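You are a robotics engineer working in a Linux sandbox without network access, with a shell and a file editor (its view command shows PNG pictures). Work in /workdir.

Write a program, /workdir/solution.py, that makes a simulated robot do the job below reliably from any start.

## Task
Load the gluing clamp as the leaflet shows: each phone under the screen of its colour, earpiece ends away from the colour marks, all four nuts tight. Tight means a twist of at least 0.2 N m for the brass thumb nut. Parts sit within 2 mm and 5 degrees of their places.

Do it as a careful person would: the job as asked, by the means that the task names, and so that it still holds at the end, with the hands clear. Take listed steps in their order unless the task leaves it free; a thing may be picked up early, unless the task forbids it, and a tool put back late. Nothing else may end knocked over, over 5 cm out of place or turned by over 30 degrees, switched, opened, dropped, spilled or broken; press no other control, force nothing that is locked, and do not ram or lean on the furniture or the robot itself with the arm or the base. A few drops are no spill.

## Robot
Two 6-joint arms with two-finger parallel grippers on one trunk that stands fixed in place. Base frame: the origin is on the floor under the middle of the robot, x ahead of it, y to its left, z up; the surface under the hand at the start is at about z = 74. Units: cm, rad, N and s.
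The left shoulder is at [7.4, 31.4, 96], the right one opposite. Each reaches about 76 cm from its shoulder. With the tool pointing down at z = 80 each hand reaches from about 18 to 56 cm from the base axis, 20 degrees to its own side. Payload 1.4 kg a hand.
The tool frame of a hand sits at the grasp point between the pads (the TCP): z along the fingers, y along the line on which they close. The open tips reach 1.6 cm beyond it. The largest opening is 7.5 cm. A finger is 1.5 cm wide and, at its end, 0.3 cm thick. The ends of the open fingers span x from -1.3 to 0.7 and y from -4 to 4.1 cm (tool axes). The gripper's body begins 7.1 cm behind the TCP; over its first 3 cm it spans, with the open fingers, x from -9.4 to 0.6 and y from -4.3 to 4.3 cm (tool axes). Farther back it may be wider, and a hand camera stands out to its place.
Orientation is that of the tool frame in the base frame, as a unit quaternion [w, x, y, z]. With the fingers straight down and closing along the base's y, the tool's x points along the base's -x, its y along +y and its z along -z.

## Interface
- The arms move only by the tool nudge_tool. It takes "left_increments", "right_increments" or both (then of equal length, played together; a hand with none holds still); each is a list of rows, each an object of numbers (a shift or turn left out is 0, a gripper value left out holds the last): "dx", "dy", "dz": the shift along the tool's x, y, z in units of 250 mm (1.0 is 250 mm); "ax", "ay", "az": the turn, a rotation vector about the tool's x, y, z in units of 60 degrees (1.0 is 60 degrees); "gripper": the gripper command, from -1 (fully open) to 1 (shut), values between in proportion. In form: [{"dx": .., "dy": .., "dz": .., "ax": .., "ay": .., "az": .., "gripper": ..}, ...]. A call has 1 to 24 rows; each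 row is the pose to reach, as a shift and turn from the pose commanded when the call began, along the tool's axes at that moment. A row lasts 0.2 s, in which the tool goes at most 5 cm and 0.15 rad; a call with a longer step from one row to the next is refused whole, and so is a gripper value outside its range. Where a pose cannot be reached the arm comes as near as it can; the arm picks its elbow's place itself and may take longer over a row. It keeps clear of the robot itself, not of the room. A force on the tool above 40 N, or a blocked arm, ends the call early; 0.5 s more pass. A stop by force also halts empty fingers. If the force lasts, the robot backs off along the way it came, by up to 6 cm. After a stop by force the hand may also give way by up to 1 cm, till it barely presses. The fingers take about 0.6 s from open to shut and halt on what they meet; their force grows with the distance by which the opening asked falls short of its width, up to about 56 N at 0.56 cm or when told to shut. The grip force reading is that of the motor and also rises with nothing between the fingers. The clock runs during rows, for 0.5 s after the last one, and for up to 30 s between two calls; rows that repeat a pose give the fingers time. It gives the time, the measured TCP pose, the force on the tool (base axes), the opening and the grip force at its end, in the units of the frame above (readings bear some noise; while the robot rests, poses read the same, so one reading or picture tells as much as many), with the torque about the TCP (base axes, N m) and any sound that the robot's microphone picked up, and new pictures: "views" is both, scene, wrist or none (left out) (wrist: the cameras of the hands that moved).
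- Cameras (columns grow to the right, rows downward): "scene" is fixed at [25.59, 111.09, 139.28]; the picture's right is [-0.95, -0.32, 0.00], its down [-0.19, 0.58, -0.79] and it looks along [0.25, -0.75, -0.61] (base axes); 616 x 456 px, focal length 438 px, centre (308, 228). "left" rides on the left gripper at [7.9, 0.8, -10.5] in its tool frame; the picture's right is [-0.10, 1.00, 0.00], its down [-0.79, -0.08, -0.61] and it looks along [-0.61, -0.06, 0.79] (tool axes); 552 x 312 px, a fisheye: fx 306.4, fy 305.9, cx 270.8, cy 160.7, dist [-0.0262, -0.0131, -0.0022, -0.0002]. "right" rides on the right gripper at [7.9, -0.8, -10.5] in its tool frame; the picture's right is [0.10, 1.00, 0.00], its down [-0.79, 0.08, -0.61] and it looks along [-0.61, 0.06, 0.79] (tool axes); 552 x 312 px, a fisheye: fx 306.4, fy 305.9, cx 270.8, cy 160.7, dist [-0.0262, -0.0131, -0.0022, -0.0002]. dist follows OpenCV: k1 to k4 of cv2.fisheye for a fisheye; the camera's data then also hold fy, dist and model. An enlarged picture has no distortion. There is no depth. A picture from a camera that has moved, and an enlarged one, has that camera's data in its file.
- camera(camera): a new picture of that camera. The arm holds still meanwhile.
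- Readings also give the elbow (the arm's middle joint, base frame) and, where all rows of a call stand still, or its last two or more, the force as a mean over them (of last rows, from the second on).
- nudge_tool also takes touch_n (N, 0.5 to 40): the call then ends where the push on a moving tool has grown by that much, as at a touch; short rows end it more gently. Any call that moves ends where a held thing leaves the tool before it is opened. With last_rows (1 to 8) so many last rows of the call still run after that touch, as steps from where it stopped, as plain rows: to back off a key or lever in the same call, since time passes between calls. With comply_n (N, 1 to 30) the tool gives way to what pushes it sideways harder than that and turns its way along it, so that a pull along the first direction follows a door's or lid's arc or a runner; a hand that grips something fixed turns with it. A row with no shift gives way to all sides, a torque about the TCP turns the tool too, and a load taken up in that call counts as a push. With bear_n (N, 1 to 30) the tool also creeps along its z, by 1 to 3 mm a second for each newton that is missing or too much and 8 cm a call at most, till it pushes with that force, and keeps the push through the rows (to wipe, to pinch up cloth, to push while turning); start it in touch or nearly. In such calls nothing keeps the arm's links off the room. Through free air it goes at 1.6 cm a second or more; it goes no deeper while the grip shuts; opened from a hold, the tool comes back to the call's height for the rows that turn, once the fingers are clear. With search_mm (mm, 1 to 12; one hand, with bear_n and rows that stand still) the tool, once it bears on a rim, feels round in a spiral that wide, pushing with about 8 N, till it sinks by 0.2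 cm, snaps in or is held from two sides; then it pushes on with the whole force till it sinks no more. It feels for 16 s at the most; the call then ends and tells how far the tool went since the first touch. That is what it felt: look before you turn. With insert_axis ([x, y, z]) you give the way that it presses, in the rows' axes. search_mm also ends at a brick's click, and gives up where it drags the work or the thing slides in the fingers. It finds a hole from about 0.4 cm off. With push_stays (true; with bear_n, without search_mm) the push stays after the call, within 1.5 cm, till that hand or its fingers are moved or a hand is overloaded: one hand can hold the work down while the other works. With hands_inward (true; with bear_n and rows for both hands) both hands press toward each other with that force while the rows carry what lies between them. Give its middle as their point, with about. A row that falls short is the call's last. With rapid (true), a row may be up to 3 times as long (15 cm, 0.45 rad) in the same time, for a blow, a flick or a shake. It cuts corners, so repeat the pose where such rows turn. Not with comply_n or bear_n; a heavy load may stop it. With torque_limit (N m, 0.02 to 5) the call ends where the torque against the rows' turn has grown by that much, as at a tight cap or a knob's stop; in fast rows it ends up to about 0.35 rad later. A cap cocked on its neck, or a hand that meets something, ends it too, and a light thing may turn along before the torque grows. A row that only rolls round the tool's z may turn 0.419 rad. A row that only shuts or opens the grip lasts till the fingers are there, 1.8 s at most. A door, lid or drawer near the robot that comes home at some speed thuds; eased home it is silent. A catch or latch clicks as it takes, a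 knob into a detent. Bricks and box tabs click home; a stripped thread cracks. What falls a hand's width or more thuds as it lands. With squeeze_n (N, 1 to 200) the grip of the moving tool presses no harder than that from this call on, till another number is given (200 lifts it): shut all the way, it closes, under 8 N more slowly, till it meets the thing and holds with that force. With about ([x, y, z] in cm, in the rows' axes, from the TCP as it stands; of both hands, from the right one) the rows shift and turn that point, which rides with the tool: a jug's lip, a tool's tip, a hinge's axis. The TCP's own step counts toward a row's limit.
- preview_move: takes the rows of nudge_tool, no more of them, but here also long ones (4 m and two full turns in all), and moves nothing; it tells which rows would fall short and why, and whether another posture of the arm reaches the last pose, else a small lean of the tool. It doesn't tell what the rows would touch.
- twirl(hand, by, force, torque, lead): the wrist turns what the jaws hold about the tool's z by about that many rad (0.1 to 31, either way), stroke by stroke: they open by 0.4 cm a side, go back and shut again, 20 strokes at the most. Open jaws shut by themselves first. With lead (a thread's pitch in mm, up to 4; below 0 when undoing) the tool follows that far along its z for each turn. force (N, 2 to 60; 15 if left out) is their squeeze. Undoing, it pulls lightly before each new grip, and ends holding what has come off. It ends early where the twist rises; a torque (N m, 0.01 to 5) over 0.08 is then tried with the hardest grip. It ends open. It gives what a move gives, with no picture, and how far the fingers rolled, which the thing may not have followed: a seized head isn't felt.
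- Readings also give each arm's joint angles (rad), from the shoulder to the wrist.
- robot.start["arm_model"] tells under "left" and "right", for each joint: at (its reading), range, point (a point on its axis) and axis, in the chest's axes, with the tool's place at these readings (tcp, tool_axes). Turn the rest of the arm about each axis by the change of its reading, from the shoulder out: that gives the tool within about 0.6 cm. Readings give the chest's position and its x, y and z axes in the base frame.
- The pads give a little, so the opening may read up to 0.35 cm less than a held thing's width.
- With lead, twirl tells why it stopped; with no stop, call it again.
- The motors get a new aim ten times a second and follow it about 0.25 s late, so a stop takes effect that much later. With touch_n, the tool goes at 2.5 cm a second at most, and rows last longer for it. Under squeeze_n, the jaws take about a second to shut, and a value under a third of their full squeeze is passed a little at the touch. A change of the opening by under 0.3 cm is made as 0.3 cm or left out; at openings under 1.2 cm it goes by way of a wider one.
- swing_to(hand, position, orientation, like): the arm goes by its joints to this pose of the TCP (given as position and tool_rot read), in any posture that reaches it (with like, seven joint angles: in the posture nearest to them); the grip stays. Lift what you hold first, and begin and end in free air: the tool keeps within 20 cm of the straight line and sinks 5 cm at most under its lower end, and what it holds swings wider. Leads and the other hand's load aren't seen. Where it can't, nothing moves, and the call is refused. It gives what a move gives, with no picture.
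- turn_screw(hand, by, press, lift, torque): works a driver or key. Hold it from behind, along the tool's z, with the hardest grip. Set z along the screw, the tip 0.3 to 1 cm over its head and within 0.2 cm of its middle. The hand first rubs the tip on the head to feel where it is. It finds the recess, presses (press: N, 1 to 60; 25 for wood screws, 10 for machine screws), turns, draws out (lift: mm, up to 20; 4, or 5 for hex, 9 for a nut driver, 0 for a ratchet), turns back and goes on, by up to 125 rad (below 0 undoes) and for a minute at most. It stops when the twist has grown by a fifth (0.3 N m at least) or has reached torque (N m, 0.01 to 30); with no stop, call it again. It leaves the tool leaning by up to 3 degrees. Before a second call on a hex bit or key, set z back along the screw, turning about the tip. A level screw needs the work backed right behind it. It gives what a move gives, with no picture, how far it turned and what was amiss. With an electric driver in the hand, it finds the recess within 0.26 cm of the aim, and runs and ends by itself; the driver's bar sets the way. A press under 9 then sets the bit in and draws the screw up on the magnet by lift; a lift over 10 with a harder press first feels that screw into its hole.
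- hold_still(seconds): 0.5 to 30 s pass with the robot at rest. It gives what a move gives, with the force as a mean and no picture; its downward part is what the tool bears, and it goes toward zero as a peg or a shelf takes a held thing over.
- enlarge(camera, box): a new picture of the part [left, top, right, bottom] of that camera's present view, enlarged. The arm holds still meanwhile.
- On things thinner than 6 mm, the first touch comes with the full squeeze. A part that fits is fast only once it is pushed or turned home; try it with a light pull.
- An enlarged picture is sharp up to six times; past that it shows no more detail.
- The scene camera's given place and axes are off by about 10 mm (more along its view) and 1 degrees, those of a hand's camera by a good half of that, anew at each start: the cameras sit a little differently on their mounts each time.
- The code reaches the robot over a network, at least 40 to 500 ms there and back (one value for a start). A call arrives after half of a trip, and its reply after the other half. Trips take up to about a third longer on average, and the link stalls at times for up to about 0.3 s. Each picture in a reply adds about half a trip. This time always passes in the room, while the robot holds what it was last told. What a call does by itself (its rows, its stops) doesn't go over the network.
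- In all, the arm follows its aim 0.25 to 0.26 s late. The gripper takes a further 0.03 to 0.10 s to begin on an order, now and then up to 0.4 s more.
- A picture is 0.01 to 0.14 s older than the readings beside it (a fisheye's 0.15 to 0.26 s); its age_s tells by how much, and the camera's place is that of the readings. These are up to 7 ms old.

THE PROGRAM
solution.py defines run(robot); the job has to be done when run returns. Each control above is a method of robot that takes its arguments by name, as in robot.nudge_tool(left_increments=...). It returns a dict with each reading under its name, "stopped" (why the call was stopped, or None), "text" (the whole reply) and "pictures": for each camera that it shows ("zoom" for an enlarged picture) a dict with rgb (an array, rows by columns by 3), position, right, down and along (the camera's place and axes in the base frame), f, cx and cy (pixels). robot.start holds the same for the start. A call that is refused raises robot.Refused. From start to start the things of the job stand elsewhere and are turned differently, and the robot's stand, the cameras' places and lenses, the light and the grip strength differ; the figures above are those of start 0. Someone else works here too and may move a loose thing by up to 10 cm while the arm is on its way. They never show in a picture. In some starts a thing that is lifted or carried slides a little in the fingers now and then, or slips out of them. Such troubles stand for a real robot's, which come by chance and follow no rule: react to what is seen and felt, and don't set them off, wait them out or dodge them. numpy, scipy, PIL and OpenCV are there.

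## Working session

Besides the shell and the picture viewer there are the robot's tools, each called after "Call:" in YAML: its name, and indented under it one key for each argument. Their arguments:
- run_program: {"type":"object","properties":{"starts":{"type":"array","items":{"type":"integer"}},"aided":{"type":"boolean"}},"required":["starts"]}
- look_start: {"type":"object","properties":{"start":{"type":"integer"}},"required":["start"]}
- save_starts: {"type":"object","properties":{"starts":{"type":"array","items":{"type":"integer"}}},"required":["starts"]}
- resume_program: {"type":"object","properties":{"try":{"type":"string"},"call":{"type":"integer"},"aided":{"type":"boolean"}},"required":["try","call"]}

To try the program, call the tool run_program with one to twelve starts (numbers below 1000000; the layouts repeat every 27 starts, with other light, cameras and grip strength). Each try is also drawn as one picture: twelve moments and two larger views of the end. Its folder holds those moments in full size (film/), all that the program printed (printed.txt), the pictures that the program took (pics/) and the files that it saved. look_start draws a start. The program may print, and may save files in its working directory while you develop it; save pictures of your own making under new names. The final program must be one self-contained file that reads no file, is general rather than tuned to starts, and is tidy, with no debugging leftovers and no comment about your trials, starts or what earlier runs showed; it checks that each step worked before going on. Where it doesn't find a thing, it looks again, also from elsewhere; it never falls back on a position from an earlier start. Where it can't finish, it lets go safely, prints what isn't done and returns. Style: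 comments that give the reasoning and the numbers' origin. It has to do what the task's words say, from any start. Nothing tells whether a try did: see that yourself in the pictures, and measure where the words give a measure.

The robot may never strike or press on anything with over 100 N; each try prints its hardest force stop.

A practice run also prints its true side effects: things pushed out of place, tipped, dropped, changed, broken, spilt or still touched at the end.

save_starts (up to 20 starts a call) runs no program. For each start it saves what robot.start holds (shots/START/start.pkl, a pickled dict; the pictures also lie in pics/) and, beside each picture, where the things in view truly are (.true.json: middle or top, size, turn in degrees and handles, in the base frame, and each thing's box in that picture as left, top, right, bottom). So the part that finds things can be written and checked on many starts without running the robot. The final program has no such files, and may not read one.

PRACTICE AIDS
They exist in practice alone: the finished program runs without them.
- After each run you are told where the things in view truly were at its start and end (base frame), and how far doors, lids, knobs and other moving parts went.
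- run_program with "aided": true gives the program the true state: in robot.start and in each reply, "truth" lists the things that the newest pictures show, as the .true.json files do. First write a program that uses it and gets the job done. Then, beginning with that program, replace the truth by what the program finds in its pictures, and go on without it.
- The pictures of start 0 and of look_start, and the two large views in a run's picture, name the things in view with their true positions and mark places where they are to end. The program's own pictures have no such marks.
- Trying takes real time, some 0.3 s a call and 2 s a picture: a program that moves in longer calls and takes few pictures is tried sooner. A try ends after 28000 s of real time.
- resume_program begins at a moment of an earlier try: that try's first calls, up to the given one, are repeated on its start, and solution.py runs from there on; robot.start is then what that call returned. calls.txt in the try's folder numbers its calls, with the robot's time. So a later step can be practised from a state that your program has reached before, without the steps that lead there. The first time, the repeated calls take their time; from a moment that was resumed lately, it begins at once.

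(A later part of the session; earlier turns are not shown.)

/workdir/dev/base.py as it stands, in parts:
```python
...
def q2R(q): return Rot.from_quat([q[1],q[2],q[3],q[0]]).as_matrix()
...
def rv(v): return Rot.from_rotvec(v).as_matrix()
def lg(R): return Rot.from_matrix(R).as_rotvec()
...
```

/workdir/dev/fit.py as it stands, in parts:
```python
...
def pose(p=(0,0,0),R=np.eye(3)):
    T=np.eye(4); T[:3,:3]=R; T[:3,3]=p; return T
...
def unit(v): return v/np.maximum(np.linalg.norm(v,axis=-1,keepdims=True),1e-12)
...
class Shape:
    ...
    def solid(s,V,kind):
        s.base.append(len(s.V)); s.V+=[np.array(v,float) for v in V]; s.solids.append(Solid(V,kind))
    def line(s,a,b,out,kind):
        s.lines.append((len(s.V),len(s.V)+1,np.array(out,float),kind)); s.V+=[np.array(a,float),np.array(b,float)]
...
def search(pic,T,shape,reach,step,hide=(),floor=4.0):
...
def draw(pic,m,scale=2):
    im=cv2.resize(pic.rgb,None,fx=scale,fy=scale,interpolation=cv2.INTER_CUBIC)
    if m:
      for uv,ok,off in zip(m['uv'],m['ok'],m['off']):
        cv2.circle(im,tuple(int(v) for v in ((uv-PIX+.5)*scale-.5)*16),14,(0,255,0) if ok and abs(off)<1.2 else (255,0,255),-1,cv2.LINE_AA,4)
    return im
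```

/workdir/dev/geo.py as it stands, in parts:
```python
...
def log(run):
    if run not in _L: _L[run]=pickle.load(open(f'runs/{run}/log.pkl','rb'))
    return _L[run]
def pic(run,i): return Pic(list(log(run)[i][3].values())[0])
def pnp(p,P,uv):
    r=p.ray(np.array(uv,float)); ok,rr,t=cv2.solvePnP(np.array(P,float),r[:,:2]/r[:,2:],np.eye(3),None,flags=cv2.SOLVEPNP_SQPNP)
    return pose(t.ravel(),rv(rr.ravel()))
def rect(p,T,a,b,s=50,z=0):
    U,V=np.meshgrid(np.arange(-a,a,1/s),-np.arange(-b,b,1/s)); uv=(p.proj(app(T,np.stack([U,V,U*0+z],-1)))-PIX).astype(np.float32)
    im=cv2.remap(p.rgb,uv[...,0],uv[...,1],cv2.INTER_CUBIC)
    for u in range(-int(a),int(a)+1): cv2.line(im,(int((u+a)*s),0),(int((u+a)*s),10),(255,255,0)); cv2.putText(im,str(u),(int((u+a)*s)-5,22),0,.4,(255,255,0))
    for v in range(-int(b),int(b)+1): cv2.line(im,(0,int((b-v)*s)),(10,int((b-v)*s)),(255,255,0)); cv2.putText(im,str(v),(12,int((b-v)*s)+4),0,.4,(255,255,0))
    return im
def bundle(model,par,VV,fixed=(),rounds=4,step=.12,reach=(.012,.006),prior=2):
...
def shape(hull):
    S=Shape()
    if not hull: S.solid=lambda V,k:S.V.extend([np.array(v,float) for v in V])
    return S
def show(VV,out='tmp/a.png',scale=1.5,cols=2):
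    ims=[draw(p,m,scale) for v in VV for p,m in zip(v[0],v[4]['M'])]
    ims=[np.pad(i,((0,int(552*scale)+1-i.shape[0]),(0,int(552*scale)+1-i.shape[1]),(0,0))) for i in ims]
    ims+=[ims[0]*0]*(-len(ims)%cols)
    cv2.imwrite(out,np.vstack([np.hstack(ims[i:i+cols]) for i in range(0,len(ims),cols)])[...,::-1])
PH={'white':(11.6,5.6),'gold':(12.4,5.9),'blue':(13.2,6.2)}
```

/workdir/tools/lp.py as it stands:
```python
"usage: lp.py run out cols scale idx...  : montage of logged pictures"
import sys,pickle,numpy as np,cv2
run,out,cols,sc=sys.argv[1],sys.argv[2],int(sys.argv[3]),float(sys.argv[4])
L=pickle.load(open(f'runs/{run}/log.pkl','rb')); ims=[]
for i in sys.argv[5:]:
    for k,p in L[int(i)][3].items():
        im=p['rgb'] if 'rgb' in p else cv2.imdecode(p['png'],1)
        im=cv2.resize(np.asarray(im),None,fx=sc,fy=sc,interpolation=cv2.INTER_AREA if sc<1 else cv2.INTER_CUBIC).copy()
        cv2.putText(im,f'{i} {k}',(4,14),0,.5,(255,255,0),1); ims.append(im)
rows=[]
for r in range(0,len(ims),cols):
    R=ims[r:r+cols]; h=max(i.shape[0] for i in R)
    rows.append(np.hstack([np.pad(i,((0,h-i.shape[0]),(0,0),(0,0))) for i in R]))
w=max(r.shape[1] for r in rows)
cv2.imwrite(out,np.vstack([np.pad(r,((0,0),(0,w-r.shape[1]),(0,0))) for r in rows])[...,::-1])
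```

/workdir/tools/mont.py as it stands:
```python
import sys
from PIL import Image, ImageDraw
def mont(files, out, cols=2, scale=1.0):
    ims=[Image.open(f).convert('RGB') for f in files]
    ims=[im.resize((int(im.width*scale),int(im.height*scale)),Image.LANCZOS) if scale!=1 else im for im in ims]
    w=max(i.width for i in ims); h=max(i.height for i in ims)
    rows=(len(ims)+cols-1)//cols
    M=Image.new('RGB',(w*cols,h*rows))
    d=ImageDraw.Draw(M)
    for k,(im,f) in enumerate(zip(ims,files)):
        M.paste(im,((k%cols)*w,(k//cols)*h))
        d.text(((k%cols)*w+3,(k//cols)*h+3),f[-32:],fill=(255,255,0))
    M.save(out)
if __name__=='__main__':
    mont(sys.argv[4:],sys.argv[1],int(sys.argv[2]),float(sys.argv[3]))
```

View /workdir/tmp/a.png

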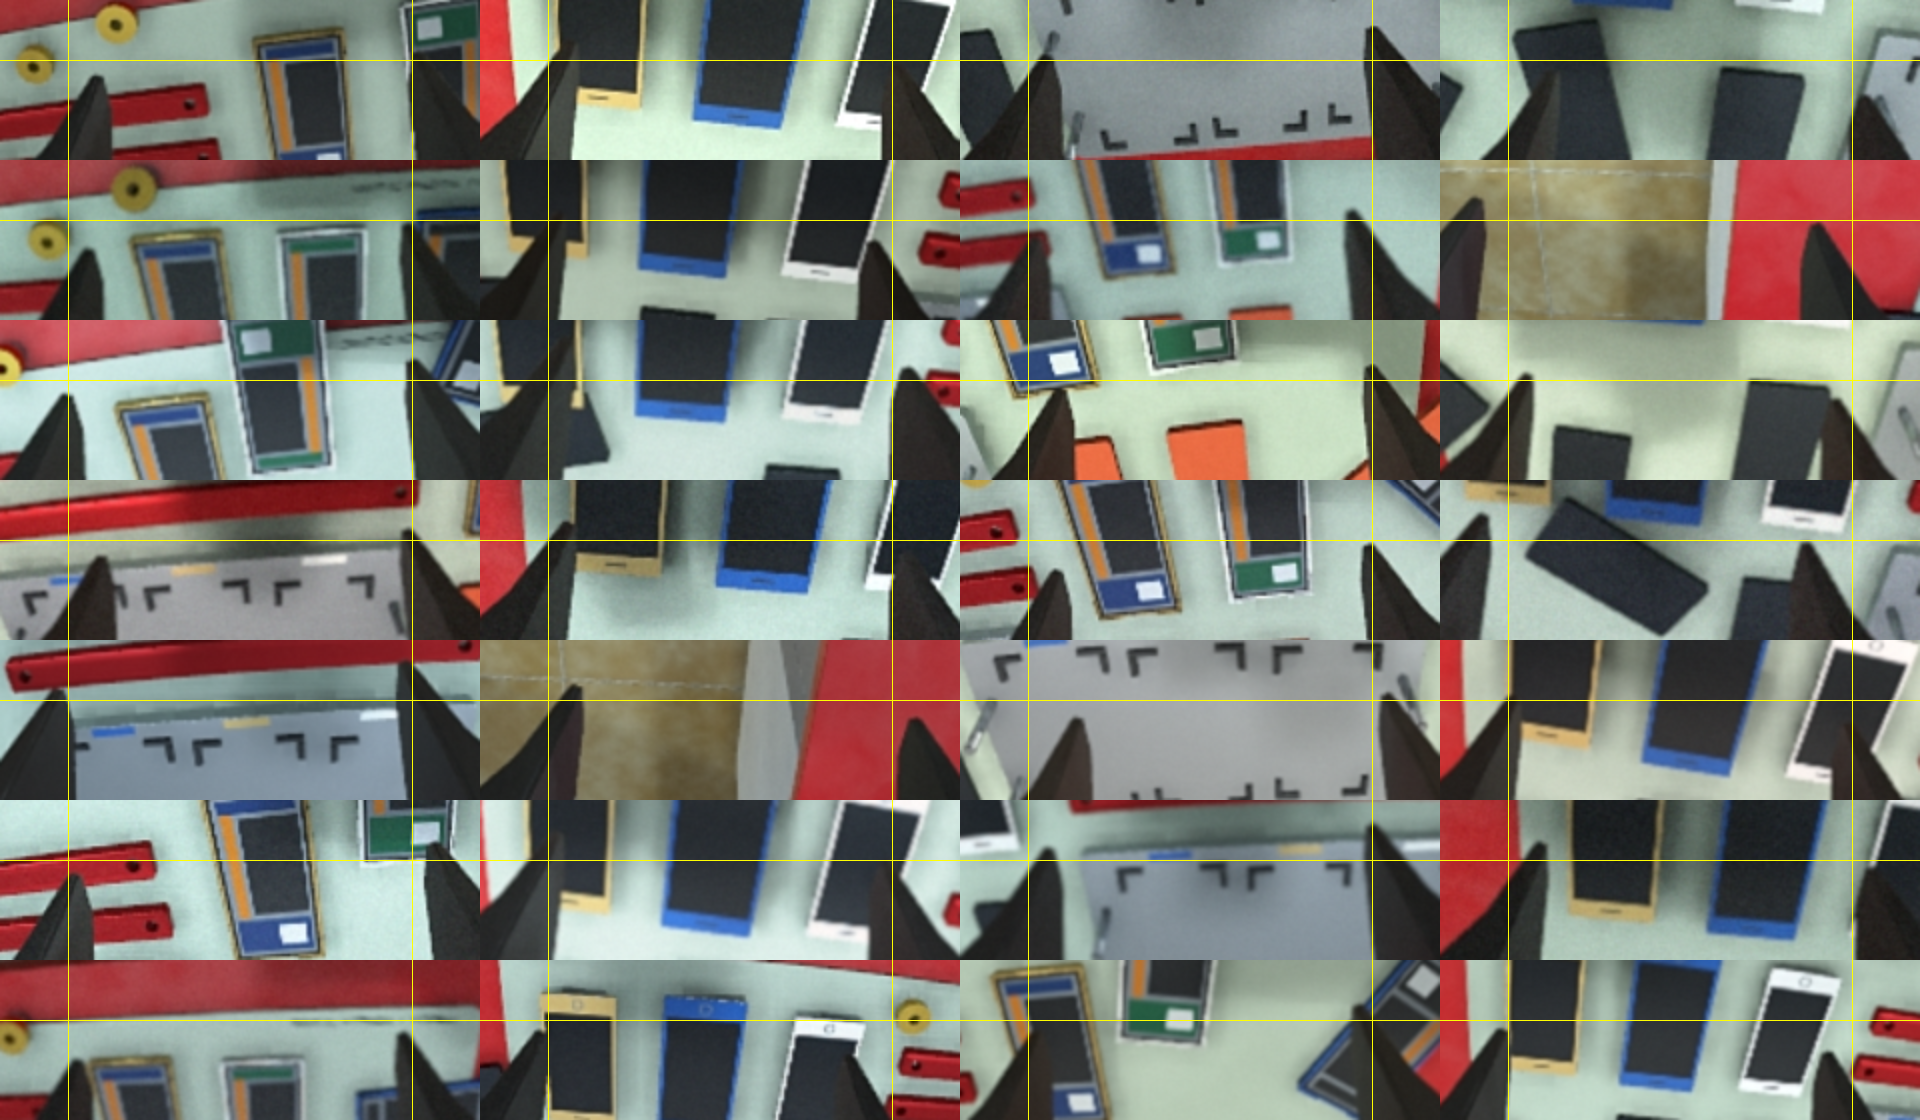

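```bash
cd /workdir; cat > tmp/g5.py <<'EOF'
exec(open('dev/geo.py').read())
L=log('007_start2')
def mount(r,p,side): return inv(pose(r[side+'_position'],q2R(r[side+'_tool_rot'])))@pose(p.p,p.R)
par=dict(xa=0.,za=1.6,ta=.2,ya=0.02,xb=-1.2,zb=1.6,yb=0.,xc=-5.,yc=0.3,zc=-3.,xk=0.,yk=.75,zk=-.3,xo=0,yo=1.9,zo=-2.3,xk2=0,yk2=.9,zk2=-.6)
def fing(p,op,hull=True):
    S=Shape()
    for s in (-1,1):
        P=lambda x,y,z:np.array((x,s*(op/2+y),z))
        A=P(p['xa'],p['ya'],p['za']);A2=P(p['xa'],p['ta'],p['za']);B=P(p['xb'],p['yb'],p['zb']);C=P(p['xc'],p['yc'],p['zc']);K=P(p['xk'],p['yk'],p['zk']);O=P(p['xo'],p['yo'],p['zo']);K2=P(p['xk2'],p['yk2'],p['zk2'])
        tr=lambda a,b,t=.1:(a+unit(b-a)*t,b-unit(b-a)*t)
        S.line(*tr(A,A2,.03),(0,0,1),'dark')
        if op>3: S.line(*tr(A,B),(0,-s,0),'dark'); S.line(*tr(B,C,.2),(0,-s,0),'dark')
        S.line(*tr(A2,K,.15),(0,s,0),'dark'); S.line(*tr(K2,O),(0,s,0),'dark')
    return S
groups=[]
r=L[27][2]; p=pic('007_start2',28); T=inv(mount(r,p,'left'))@pose((0,.11,0))
groups.append([T,[(pic('007_start2',i+j),L[i][2]['left_opening']) for i in (27,30,33,36,39) for j in (1,2)]+[(pic('007_start2',i),7.49) for i in (4,6,8,10,12,14,17)]])
r=L[44][2]; p=pic('007_start2',45); T=inv(mount(r,p,'right'))
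T=fit([pic('007_start2',57)],T,fing(par,7.49),reaches=(.05,.03,.015,.007),sig=(.5,.5,.5,.015,.015,.015),step=.1)['T']
groups.append([T,[(pic('007_start2',i),7.49) for i in (47,49,51,53,57)]])
T0=[inv(mount(L[27][2],pic('007_start2',28),'left')),inv(mount(r,p,'right'))]
names=[n for n in par if n not in ('za','zc','zo','zk','zk2','xa')]
for rnd in range(5):
    obs=[]
    for g,(T,PP) in enumerate(groups):
        for p,op in PP:
            m=search(p,T,fing(par,op),[.02,.012,.006,.004,.003][rnd],.08); obs.append((g,op,{a:m[a][m['ok']] for a in m},m,p))
    def res(x):
        p=dict(par); p.update(zip(names,x)); out=[]
        for g,op,c,_,_ in obs:
            d=x[len(names)+6*g:][:6]; T=groups[g][0]; X=app(pose(T[:3,3]+d[:3],rv(d[3:])@T[:3,:3]),np.array(fing(p,op).V))
            out.append((unit(np.cross(X[c['ids'][:,0]],X[c['ids'][:,1]]))*c['ray']).sum(1)*c['g']*np.sqrt(c['w']))
        for g in range(2):
            d=x[len(names)+6*g:][:6]; out.append(lg(rv(d[3:])@groups[g][0][:3,:3]@T0[g][:3,:3].T)*200)
        return np.concatenate(out+[(x[:len(names)]-[par[n] for n in names])*1])
    o=least_squares(res,np.r_[[par[n] for n in names],np.zeros(12)],loss='cauchy',f_scale=[4,2,1,.6,.6][rnd],max_nfev=20)
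    par.update(zip(names,map(float,o.x)))
    for g in range(2):
        d=o.x[len(names)+6*g:][:6]; T=groups[g][0]; groups[g][0]=pose(T[:3,3]+d[:3],rv(d[3:])@T[:3,:3])
    print({k:round(v,3) for k,v in par.items()},np.median(np.abs(o.fun)))
for g in range(2): print(inv(groups[g][0])[:3,3],np.degrees(lg(groups[g][0][:3,:3]@T0[g][:3,:3].T)))
ims=[draw(obs[i][4],obs[i][3],1.2) for i in (0,4,5,9,11,-1)]
cv2.imwrite('tmp/a.png',np.vstack([np.hstack(ims[:3]),np.hstack(ims[3:])])[...,::-1])
EOF
python3 tmp/g5.py
```

```text
{'xa': 0.0, 'za': 1.6, 'ta': 0.236, 'ya': -0.031, 'xb': -1.292, 'zb': 1.657, 'yb': -0.025, 'xc': -5.356, 'yc': 0.153, 'zc': -3.0, 'xk': 0.054, 'yk': 0.554, 'zk': -0.3, 'xo': -0.212, 'yo': 2.163, 'zo': -2.3, 'xk2': -0.766, 'yk2': 1.642, 'zk2': -0.6} 0.5547659481842473
{'xa': 0.0, 'za': 1.6, 'ta': 0.261, 'ya': -0.013, 'xb': -1.279, 'zb': 1.545, 'yb': -0.025, 'xc': -5.219, 'yc': 0.159, 'zc': -3.0, 'xk': 0.065, 'yk': 0.561, 'zk': -0.3, 'xo': -0.098, 'yo': 2.148, 'zo': -2.3, 'xk2': -1.091, 'yk2': 1.929, 'zk2': -0.6} 0.42053793604067596
{'xa': 0.0, 'za': 1.6, 'ta': 0.275, 'ya': -0.0, 'xb': -1.274, 'zb': 1.482, 'yb': -0.024, 'xc': -5.189, 'yc': 0.169, 'zc': -3.0, 'xk': 0.02, 'yk': 0.606, 'zk': -0.3, 'xo': -0.17, 'yo': 2.208, 'zo': -2.3, 'xk2': -1.295, 'yk2': 2.197, 'zk2': -0.6} 0.3123818243060433
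{'xa': 0.0, 'za': 1.6, 'ta': 0.283, 'ya': 0.007, 'xb': -1.283, 'zb': 1.451, 'yb': -0.024, 'xc': -5.166, 'yc': 0.175, 'zc': -3.0, 'xk': 0.017, 'yk': 0.614, 'zk': -0.3, 'xo': -0.209, 'yo': 2.372, 'zo': -2.3, 'xk2': -1.281, 'yk2': 1.952, 'zk2': -0.6} 0.25315513364908937
{'xa': 0.0, 'za': 1.6, 'ta': 0.283, 'ya': 0.006, 'xb': -1.292, 'zb': 1.45, 'yb': -0.023, 'xc': -5.165, 'yc': 0.175, 'zc': -3.0, 'xk': 0.013, 'yk': 0.617, 'zk': -0.3, 'xo': -0.337, 'yo': 2.672, 'zo': -2.3, 'xk2': -1.162, 'yk2': 1.614, 'zk2': -0.6} 0.2531574314629689
[  7.972   0.725 -10.598] [-0.07   0.263  0.192]
[  7.939  -0.75  -10.888] [ 0.09  -0.062  0.271]
```

View /workdir/tmp/a.png

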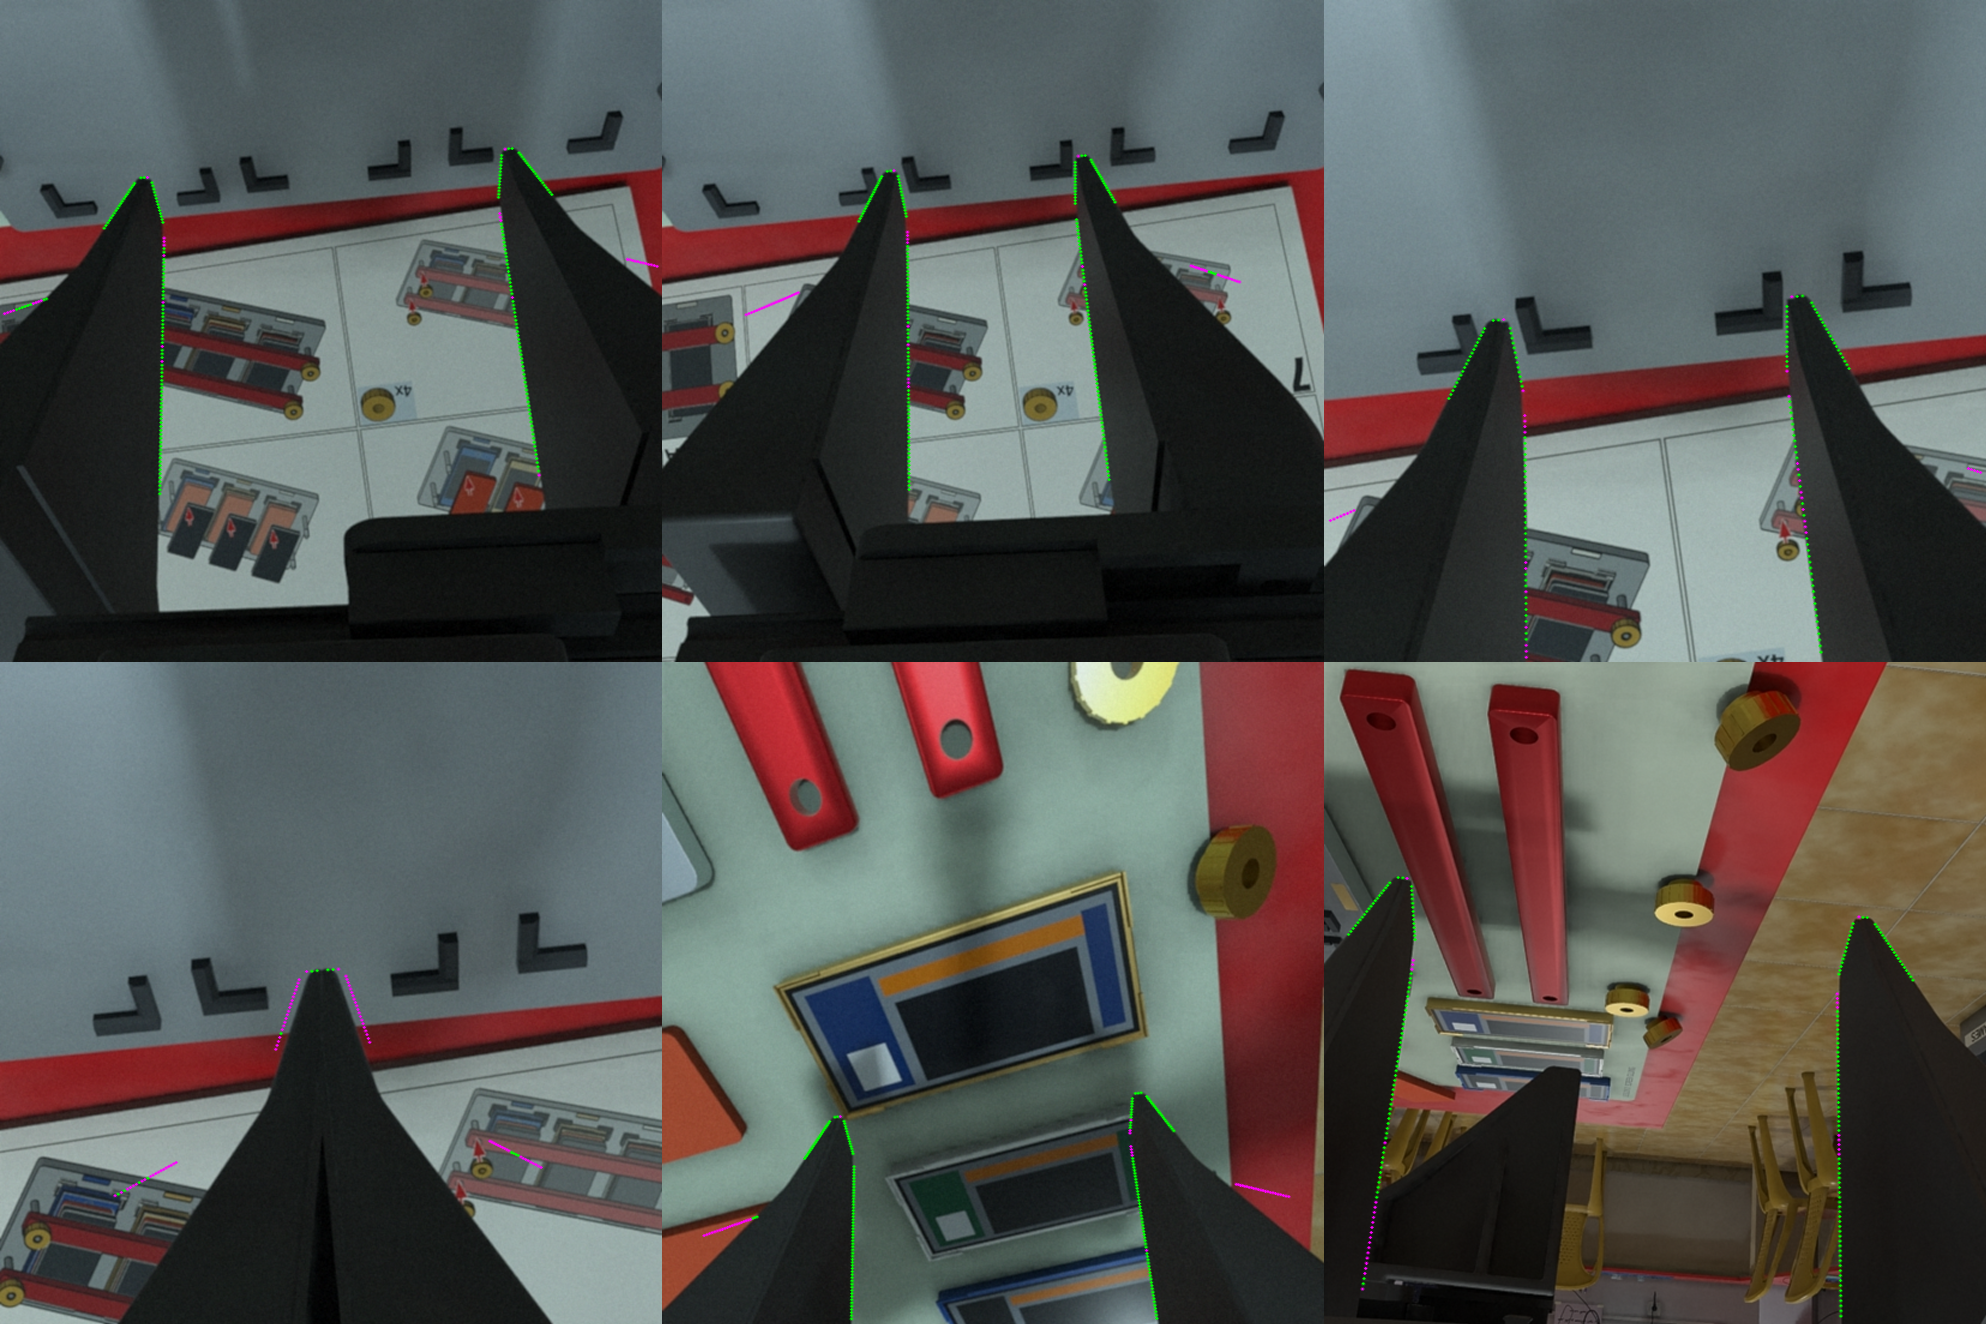

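```bash
cd /workdir; python3 - <<'EOF'
import pickle
for run in ('004_start0','005_start0'):
    L=pickle.load(open(f'runs/{run}/log.pkl','rb'))
    print(run,[(i,list(p)[0][0]) for i,(n,k,r,p) in enumerate(L) if p])
EOF
python3 tools/lp.py 004_start0 tmp/a.png 5 0.65 $(python3 -c "
import pickle
L=pickle.load(open('runs/004_start0/log.pkl','rb'))
print(*[i for i,(n,k,r,p) in enumerate(L) if 'zoom' in p])")
```

```text
004_start0 [(2, 'l'), (3, 'z'), (4, 'z'), (5, 'z'), (6, 'z'), (7, 'z'), (8, 'l'), (9, 'z'), (10, 'z'), (11, 'l'), (12, 'z'), (13, 'z'), (14, 'l'), (15, 'z'), (16, 'z'), (17, 'z'), (18, 'z'), (20, 'l'), (21, 'z'), (22, 'z'), (23, 'z'), (24, 'z'), (25, 'l'), (26, 'z'), (27, 'z'), (28, 'z'), (29, 'l'), (30, 'z'), (31, 'z'), (32, 'z'), (33, 'l'), (34, 'z'), (35, 'l'), (36, 'z'), (37, 'z'), (38, 'l'), (39, 'z'), (40, 'l'), (41, 'z'), (42, 'l'), (43, 'l'), (44, 'z'), (45, 'l'), (46, 'z'), (47, 'l')]
005_start0 [(3, 'l'), (4, 'l'), (5, 'z'), (6, 'z'), (7, 'z'), (8, 'z'), (9, 'l'), (10, 'l'), (11, 'l'), (12, 'z'), (13, 'z'), (14, 'l'), (15, 'l'), (16, 'l'), (17, 'z'), (18, 'l'), (19, 'l'), (20, 'l'), (21, 'z'), (22, 'l'), (23, 'l'), (24, 'z'), (25, 'l'), (26, 'z'), (27, 's'), (36, 's'), (38, 'l')]
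```

View /workdir/tmp/a.png

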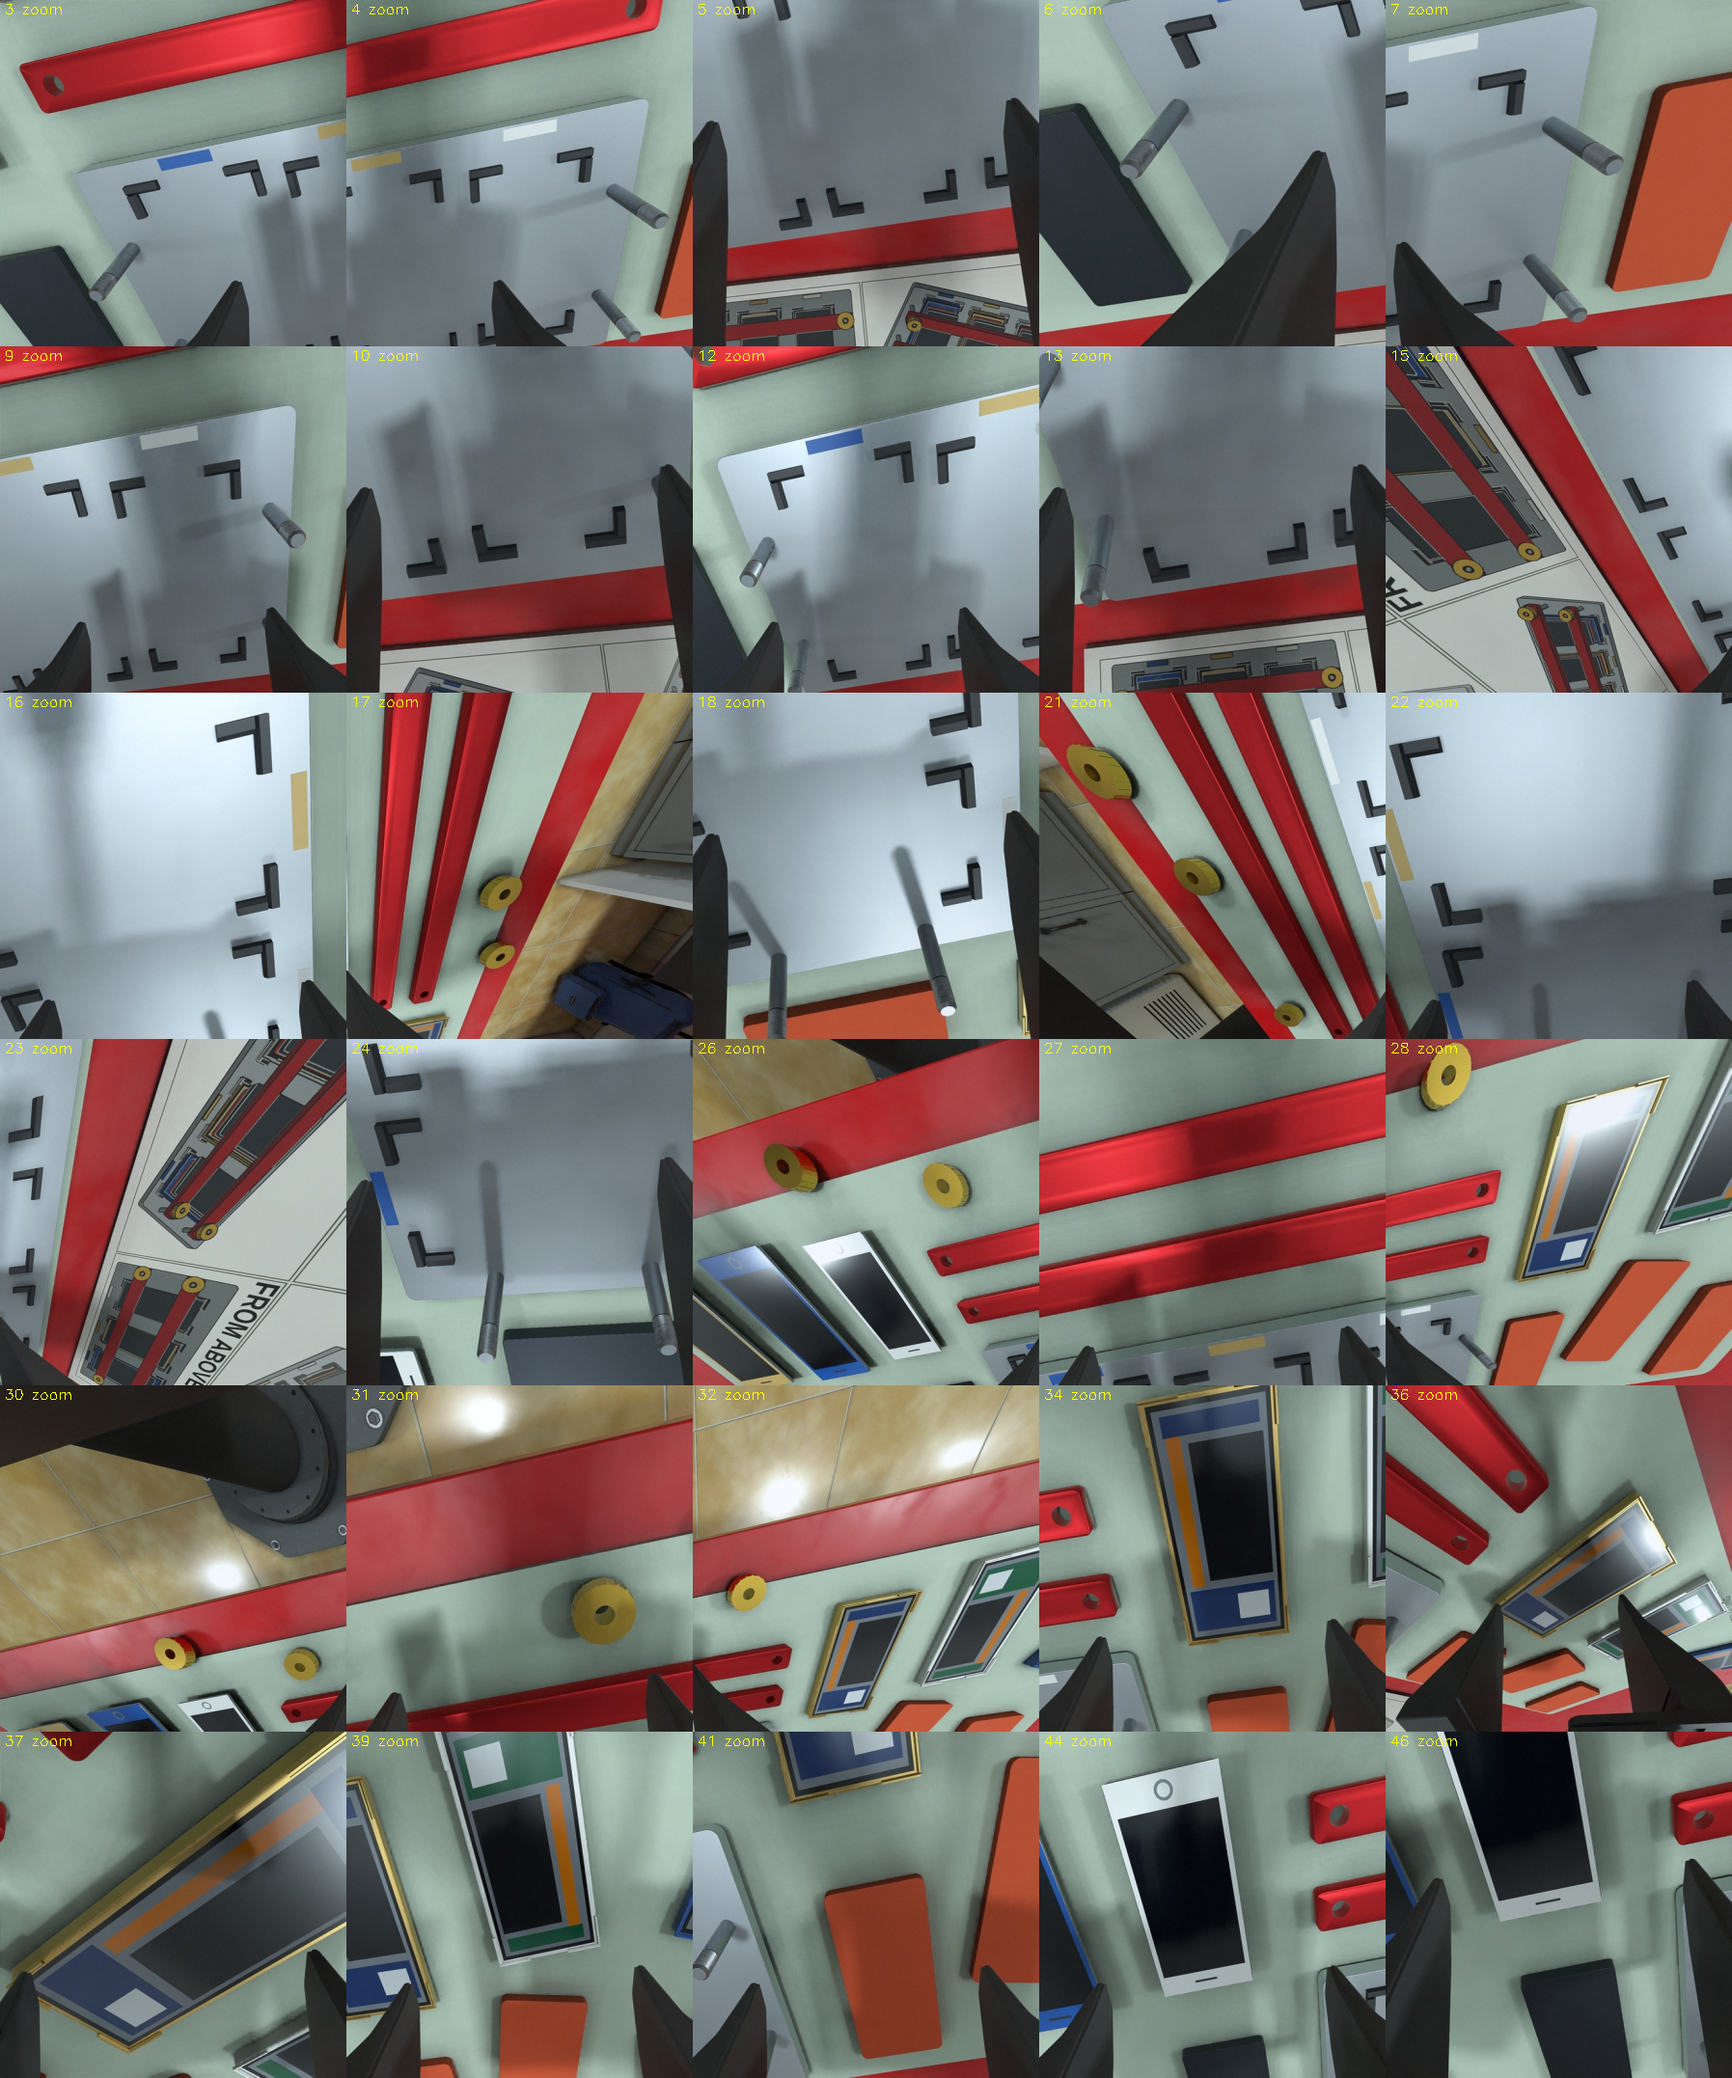

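```bash
cd /workdir; cat > tmp/g6.py <<'EOF'
exec(open('dev/geo.py').read())
k=552/350
out=[]
p=pic('004_start0',44); uv=(np.array([(1114,1803),(1231,1778),(1265,2001),(1177,2017)])-[1050,1750])*k
T=pnp(p,[(-5.6,-2.6,0),(-5.6,2.6,0),(5.6,2.6,0),(5.6,-2.6,0)],uv); out.append(rect(p,T,7,3.3,70))
par=dict(d0=1.3,d1=1.1,d2=.28,s0=.55,sl=.6,sw=.06,r0=.7,r1=.42)
def screen(p,c,hull=True):
    S=shape(hull); a,b=PH[c][0]/2-.2,PH[c][1]/2-.2
    S.solid([(u*a,v*b,z) for u in(-1,1) for v in(-1,1) for z in (0,-.3)],'any')
    S.rect(-a+p['d0'],a-p['d1'],-b+p['d2'],b-p['d2'],0.02,'dark',.12)
    S.rect(a-p['s0']-p['sw'],a-p['s0']+p['sw'],-p['sl'],p['sl'],0.02,'dark',0.01)
    for t in np.arange(12)*np.pi/6:
        P=lambda t:(-a+p['r0']+p['r1']*np.cos(t),p['r1']*np.sin(t),0.02)
        S.line(P(t-.2),P(t+.2),(np.cos(t),np.sin(t),0),'dark')
    return S
VV=[[[p],fit([p],T,screen(par,'white'))['T'],[],('white',)]]
def add(run,i,c,uv):
    a,b=PH[c][0]/2-.2,PH[c][1]/2-.2; p=pic(run,i); T=pnp(p,[(-a+1.3,-b+.28,0),(-a+1.3,b-.28,0),(a-1.1,b-.28,0),(a-1.1,-b+.28,0)],uv)
    return [[p],fit([p],T,screen(par,c))['T'],[],(c,)]
VV.append(add('007_start2',49,'white',[(192,23),(361,44),(314,311),(185,297)]))
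bundle(screen,par,VV,reach=(.012,.006))
V2=[add('007_start2',45,'gold',[(189,4),(372,27),(319,319),(182,304)])]; V2[0][0].append(pic('007_start2',44))
p2=dict(par); bundle(screen,p2,V2,reach=(.012,.006))
p=pic('007_start2',47); cv2.imwrite('tmp/b.png',p.rgb[...,::-1])
show(VV+V2,cols=4,scale=.9)
EOF
python3 tmp/g6.py;  python3 tools/mont.py tmp/c.png 2 1 tmp/b.png
```

```text
{'d0': 1.431, 'd1': 1.24, 'd2': 0.266, 's0': 0.639, 'sl': 0.624, 'sw': 0.07, 'r0': 0.677, 'r1': 0.429} med 0.03170046099719938 1006
  n 536 good 536 rms 0.07
  n 462 good 462 rms 0.07
{'d0': 1.496, 'd1': 1.339, 'd2': 0.274, 's0': 0.688, 'sl': 0.664, 'sw': 0.082, 'r0': 0.677, 'r1': 0.429} med 0.12272891948093154 882
  n 874 good 874 rms 0.26
```

View /workdir/tmp/a.png

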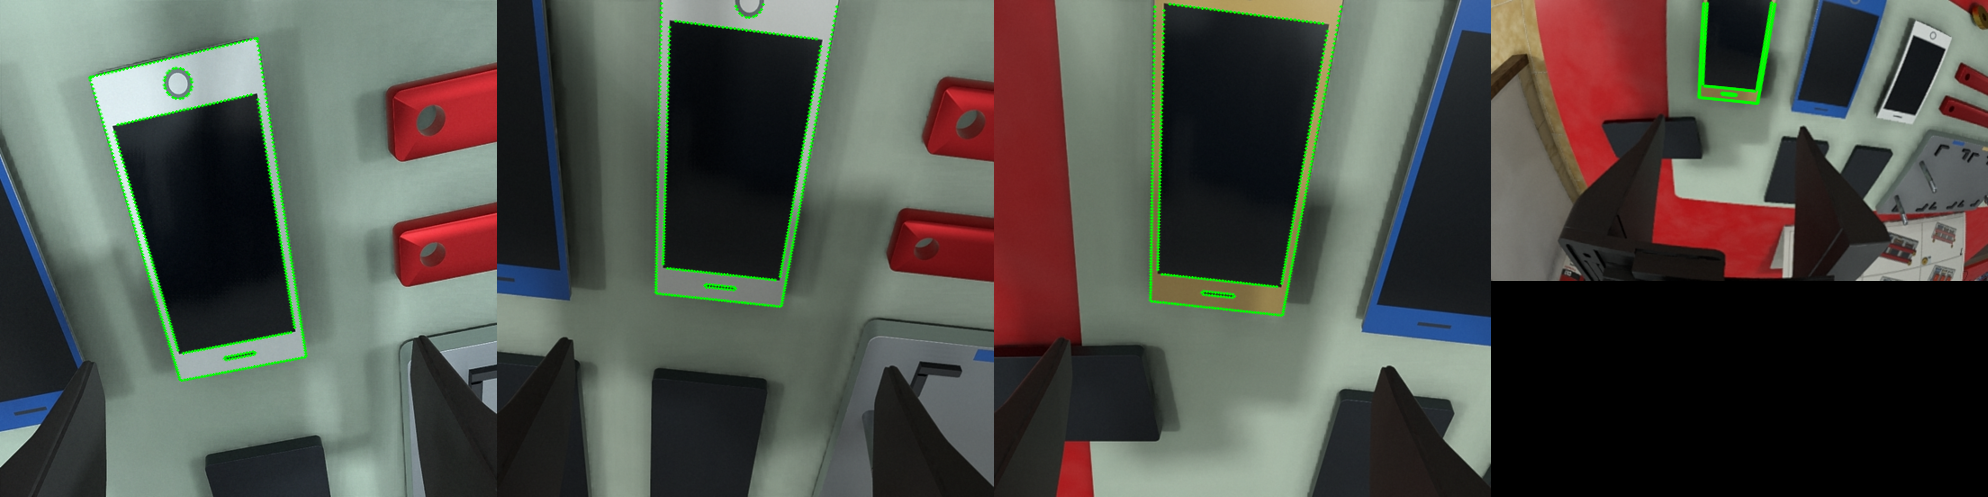

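```bash
cd /workdir; cat > tmp/g7.py <<'EOF'
exec(open('dev/geo.py').read())
k=552/350
def rounded(a,b,r,n=4): return [(su*(a-r+r*np.cos(t)),sv*(b-r+r*np.sin(t))) for su in(-1,1) for sv in(-1,1) for t in np.linspace(0,np.pi/2,n)]
def ring(S,c,r,z,kind,n=16,sign=1):
    for t in np.arange(n)*2*np.pi/n:
        P=lambda d:(c[0]+r*(np.cos(t)-d*np.sin(t)),c[1]+r*(np.sin(t)+d*np.cos(t)),z)
        S.line(P(-2.5/n),P(2.5/n),(sign*np.cos(t),sign*np.sin(t),0),kind)
def slab(p,kind,hull=True):
    S=shape(hull); S.solid([(u,v,z) for u,v in rounded(p['a'],p['b'],p['r']) for z in (0,-p['h'])],kind); return S
def init(run,i,a,b,uv,S,z=(0,0,0,0),**kw):
    p=pic(run,i); T=pnp(p,[(-a,-b,z[0]),(-a,b,z[1]),(a,b,z[2]),(a,-b,z[3])],uv); return [p],fit([p],T,S,**kw)['T'],[]
par=dict(a=5.6,b=2.6,r=.4,h=.8); S=slab(par,'red')
VV=[[*init('004_start0',41,5.6,2.6,(np.array([(832,1913),(936,1898),(952,2070),(873,2083)])-[700,1750])*k,S),('red',)],
    [*init('007_start2',17,5.6,2.6,[(136,28),(347,3),(353,331),(215,346)],S),('red',)]]
bundle(slab,par,VV,fixed=('a',))
par=dict(a=5.7,b=2.75,r=.3,h=.8); S=slab(par,'dark')
V2=[[*init('007_start2',51,5.7,2.75,[(58,345),(3,213),(346,190),(350,334)],S),('dark',)],
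    [*init('004_start0',6,5.7,2.75,(np.array([(1020,118),(1085,108),(1205,297),(1108,311)])-[1050,0])*k,S),('dark',)]]
bundle(slab,par,V2,fixed=('a',))
par=dict(R=1.3,h=1.0,rb=.8,hb=1.4,rh=.42)
def nut(p,hull=True):
    S=shape(hull); an=np.arange(24)*np.pi/12
    S.solid([(p['R']*np.cos(t),p['R']*np.sin(t),z) for t in an for z in (0,-p['h'])],'brass')
    S.solid([(p['rb']*np.cos(t),p['rb']*np.sin(t),z) for t in an for z in (-p['h'],-p['hb'])],'any')
    ring(S,(0,0),p['rh'],0,'dark',12); return S
V3=[]
for run,i,uv in [('007_start2',21,[(320,258),(460,325),(318,401),(178,333)]),('007_start2',19,[(268,437),(350,510),(270,583),(188,512)]),('004_start0',31,(np.array([(611,1597),(643,1631),(613,1663),(579,1630)])-[350,1400])*k)]:
    p=pic(run,i); T=pnp(p,[(-1.3,0,0),(0,1.3,0),(1.3,0,0),(0,-1.3,0)],uv)
    # orientation from the reading
    R=p.R.T; T=pose(T[:3,3],R); V3.append([[p],fit([p],T,nut(par),step=.1,sig=(2,2,2,.03,.03,.03))['T'],[],()])
bundle(nut,par,V3,fixed=('R',),step=.08)
show(VV+V2+V3,cols=4,scale=.9)
EOF
python3 tmp/g7.py
```

```text
{'a': 5.6, 'b': 2.594, 'r': 0.393, 'h': 0.705} med 0.038550042419132007 541
  n 284 good 284 rms 0.06
  n 254 good 254 rms 0.10
{'a': 5.7, 'b': 2.741, 'r': 0.264, 'h': 0.783} med 0.04850768798910145 494
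  n 290 good 268 rms 0.21
  n 205 good 198 rms 0.05
{'R': 1.3, 'h': 0.878, 'rb': 0.791, 'hb': 1.383, 'rh': 0.422} med 0.2059477601811091 398
  n 145 good 125 rms 0.43
  n 108 good 91 rms 0.44
  n 142 good 137 rms 0.40
```

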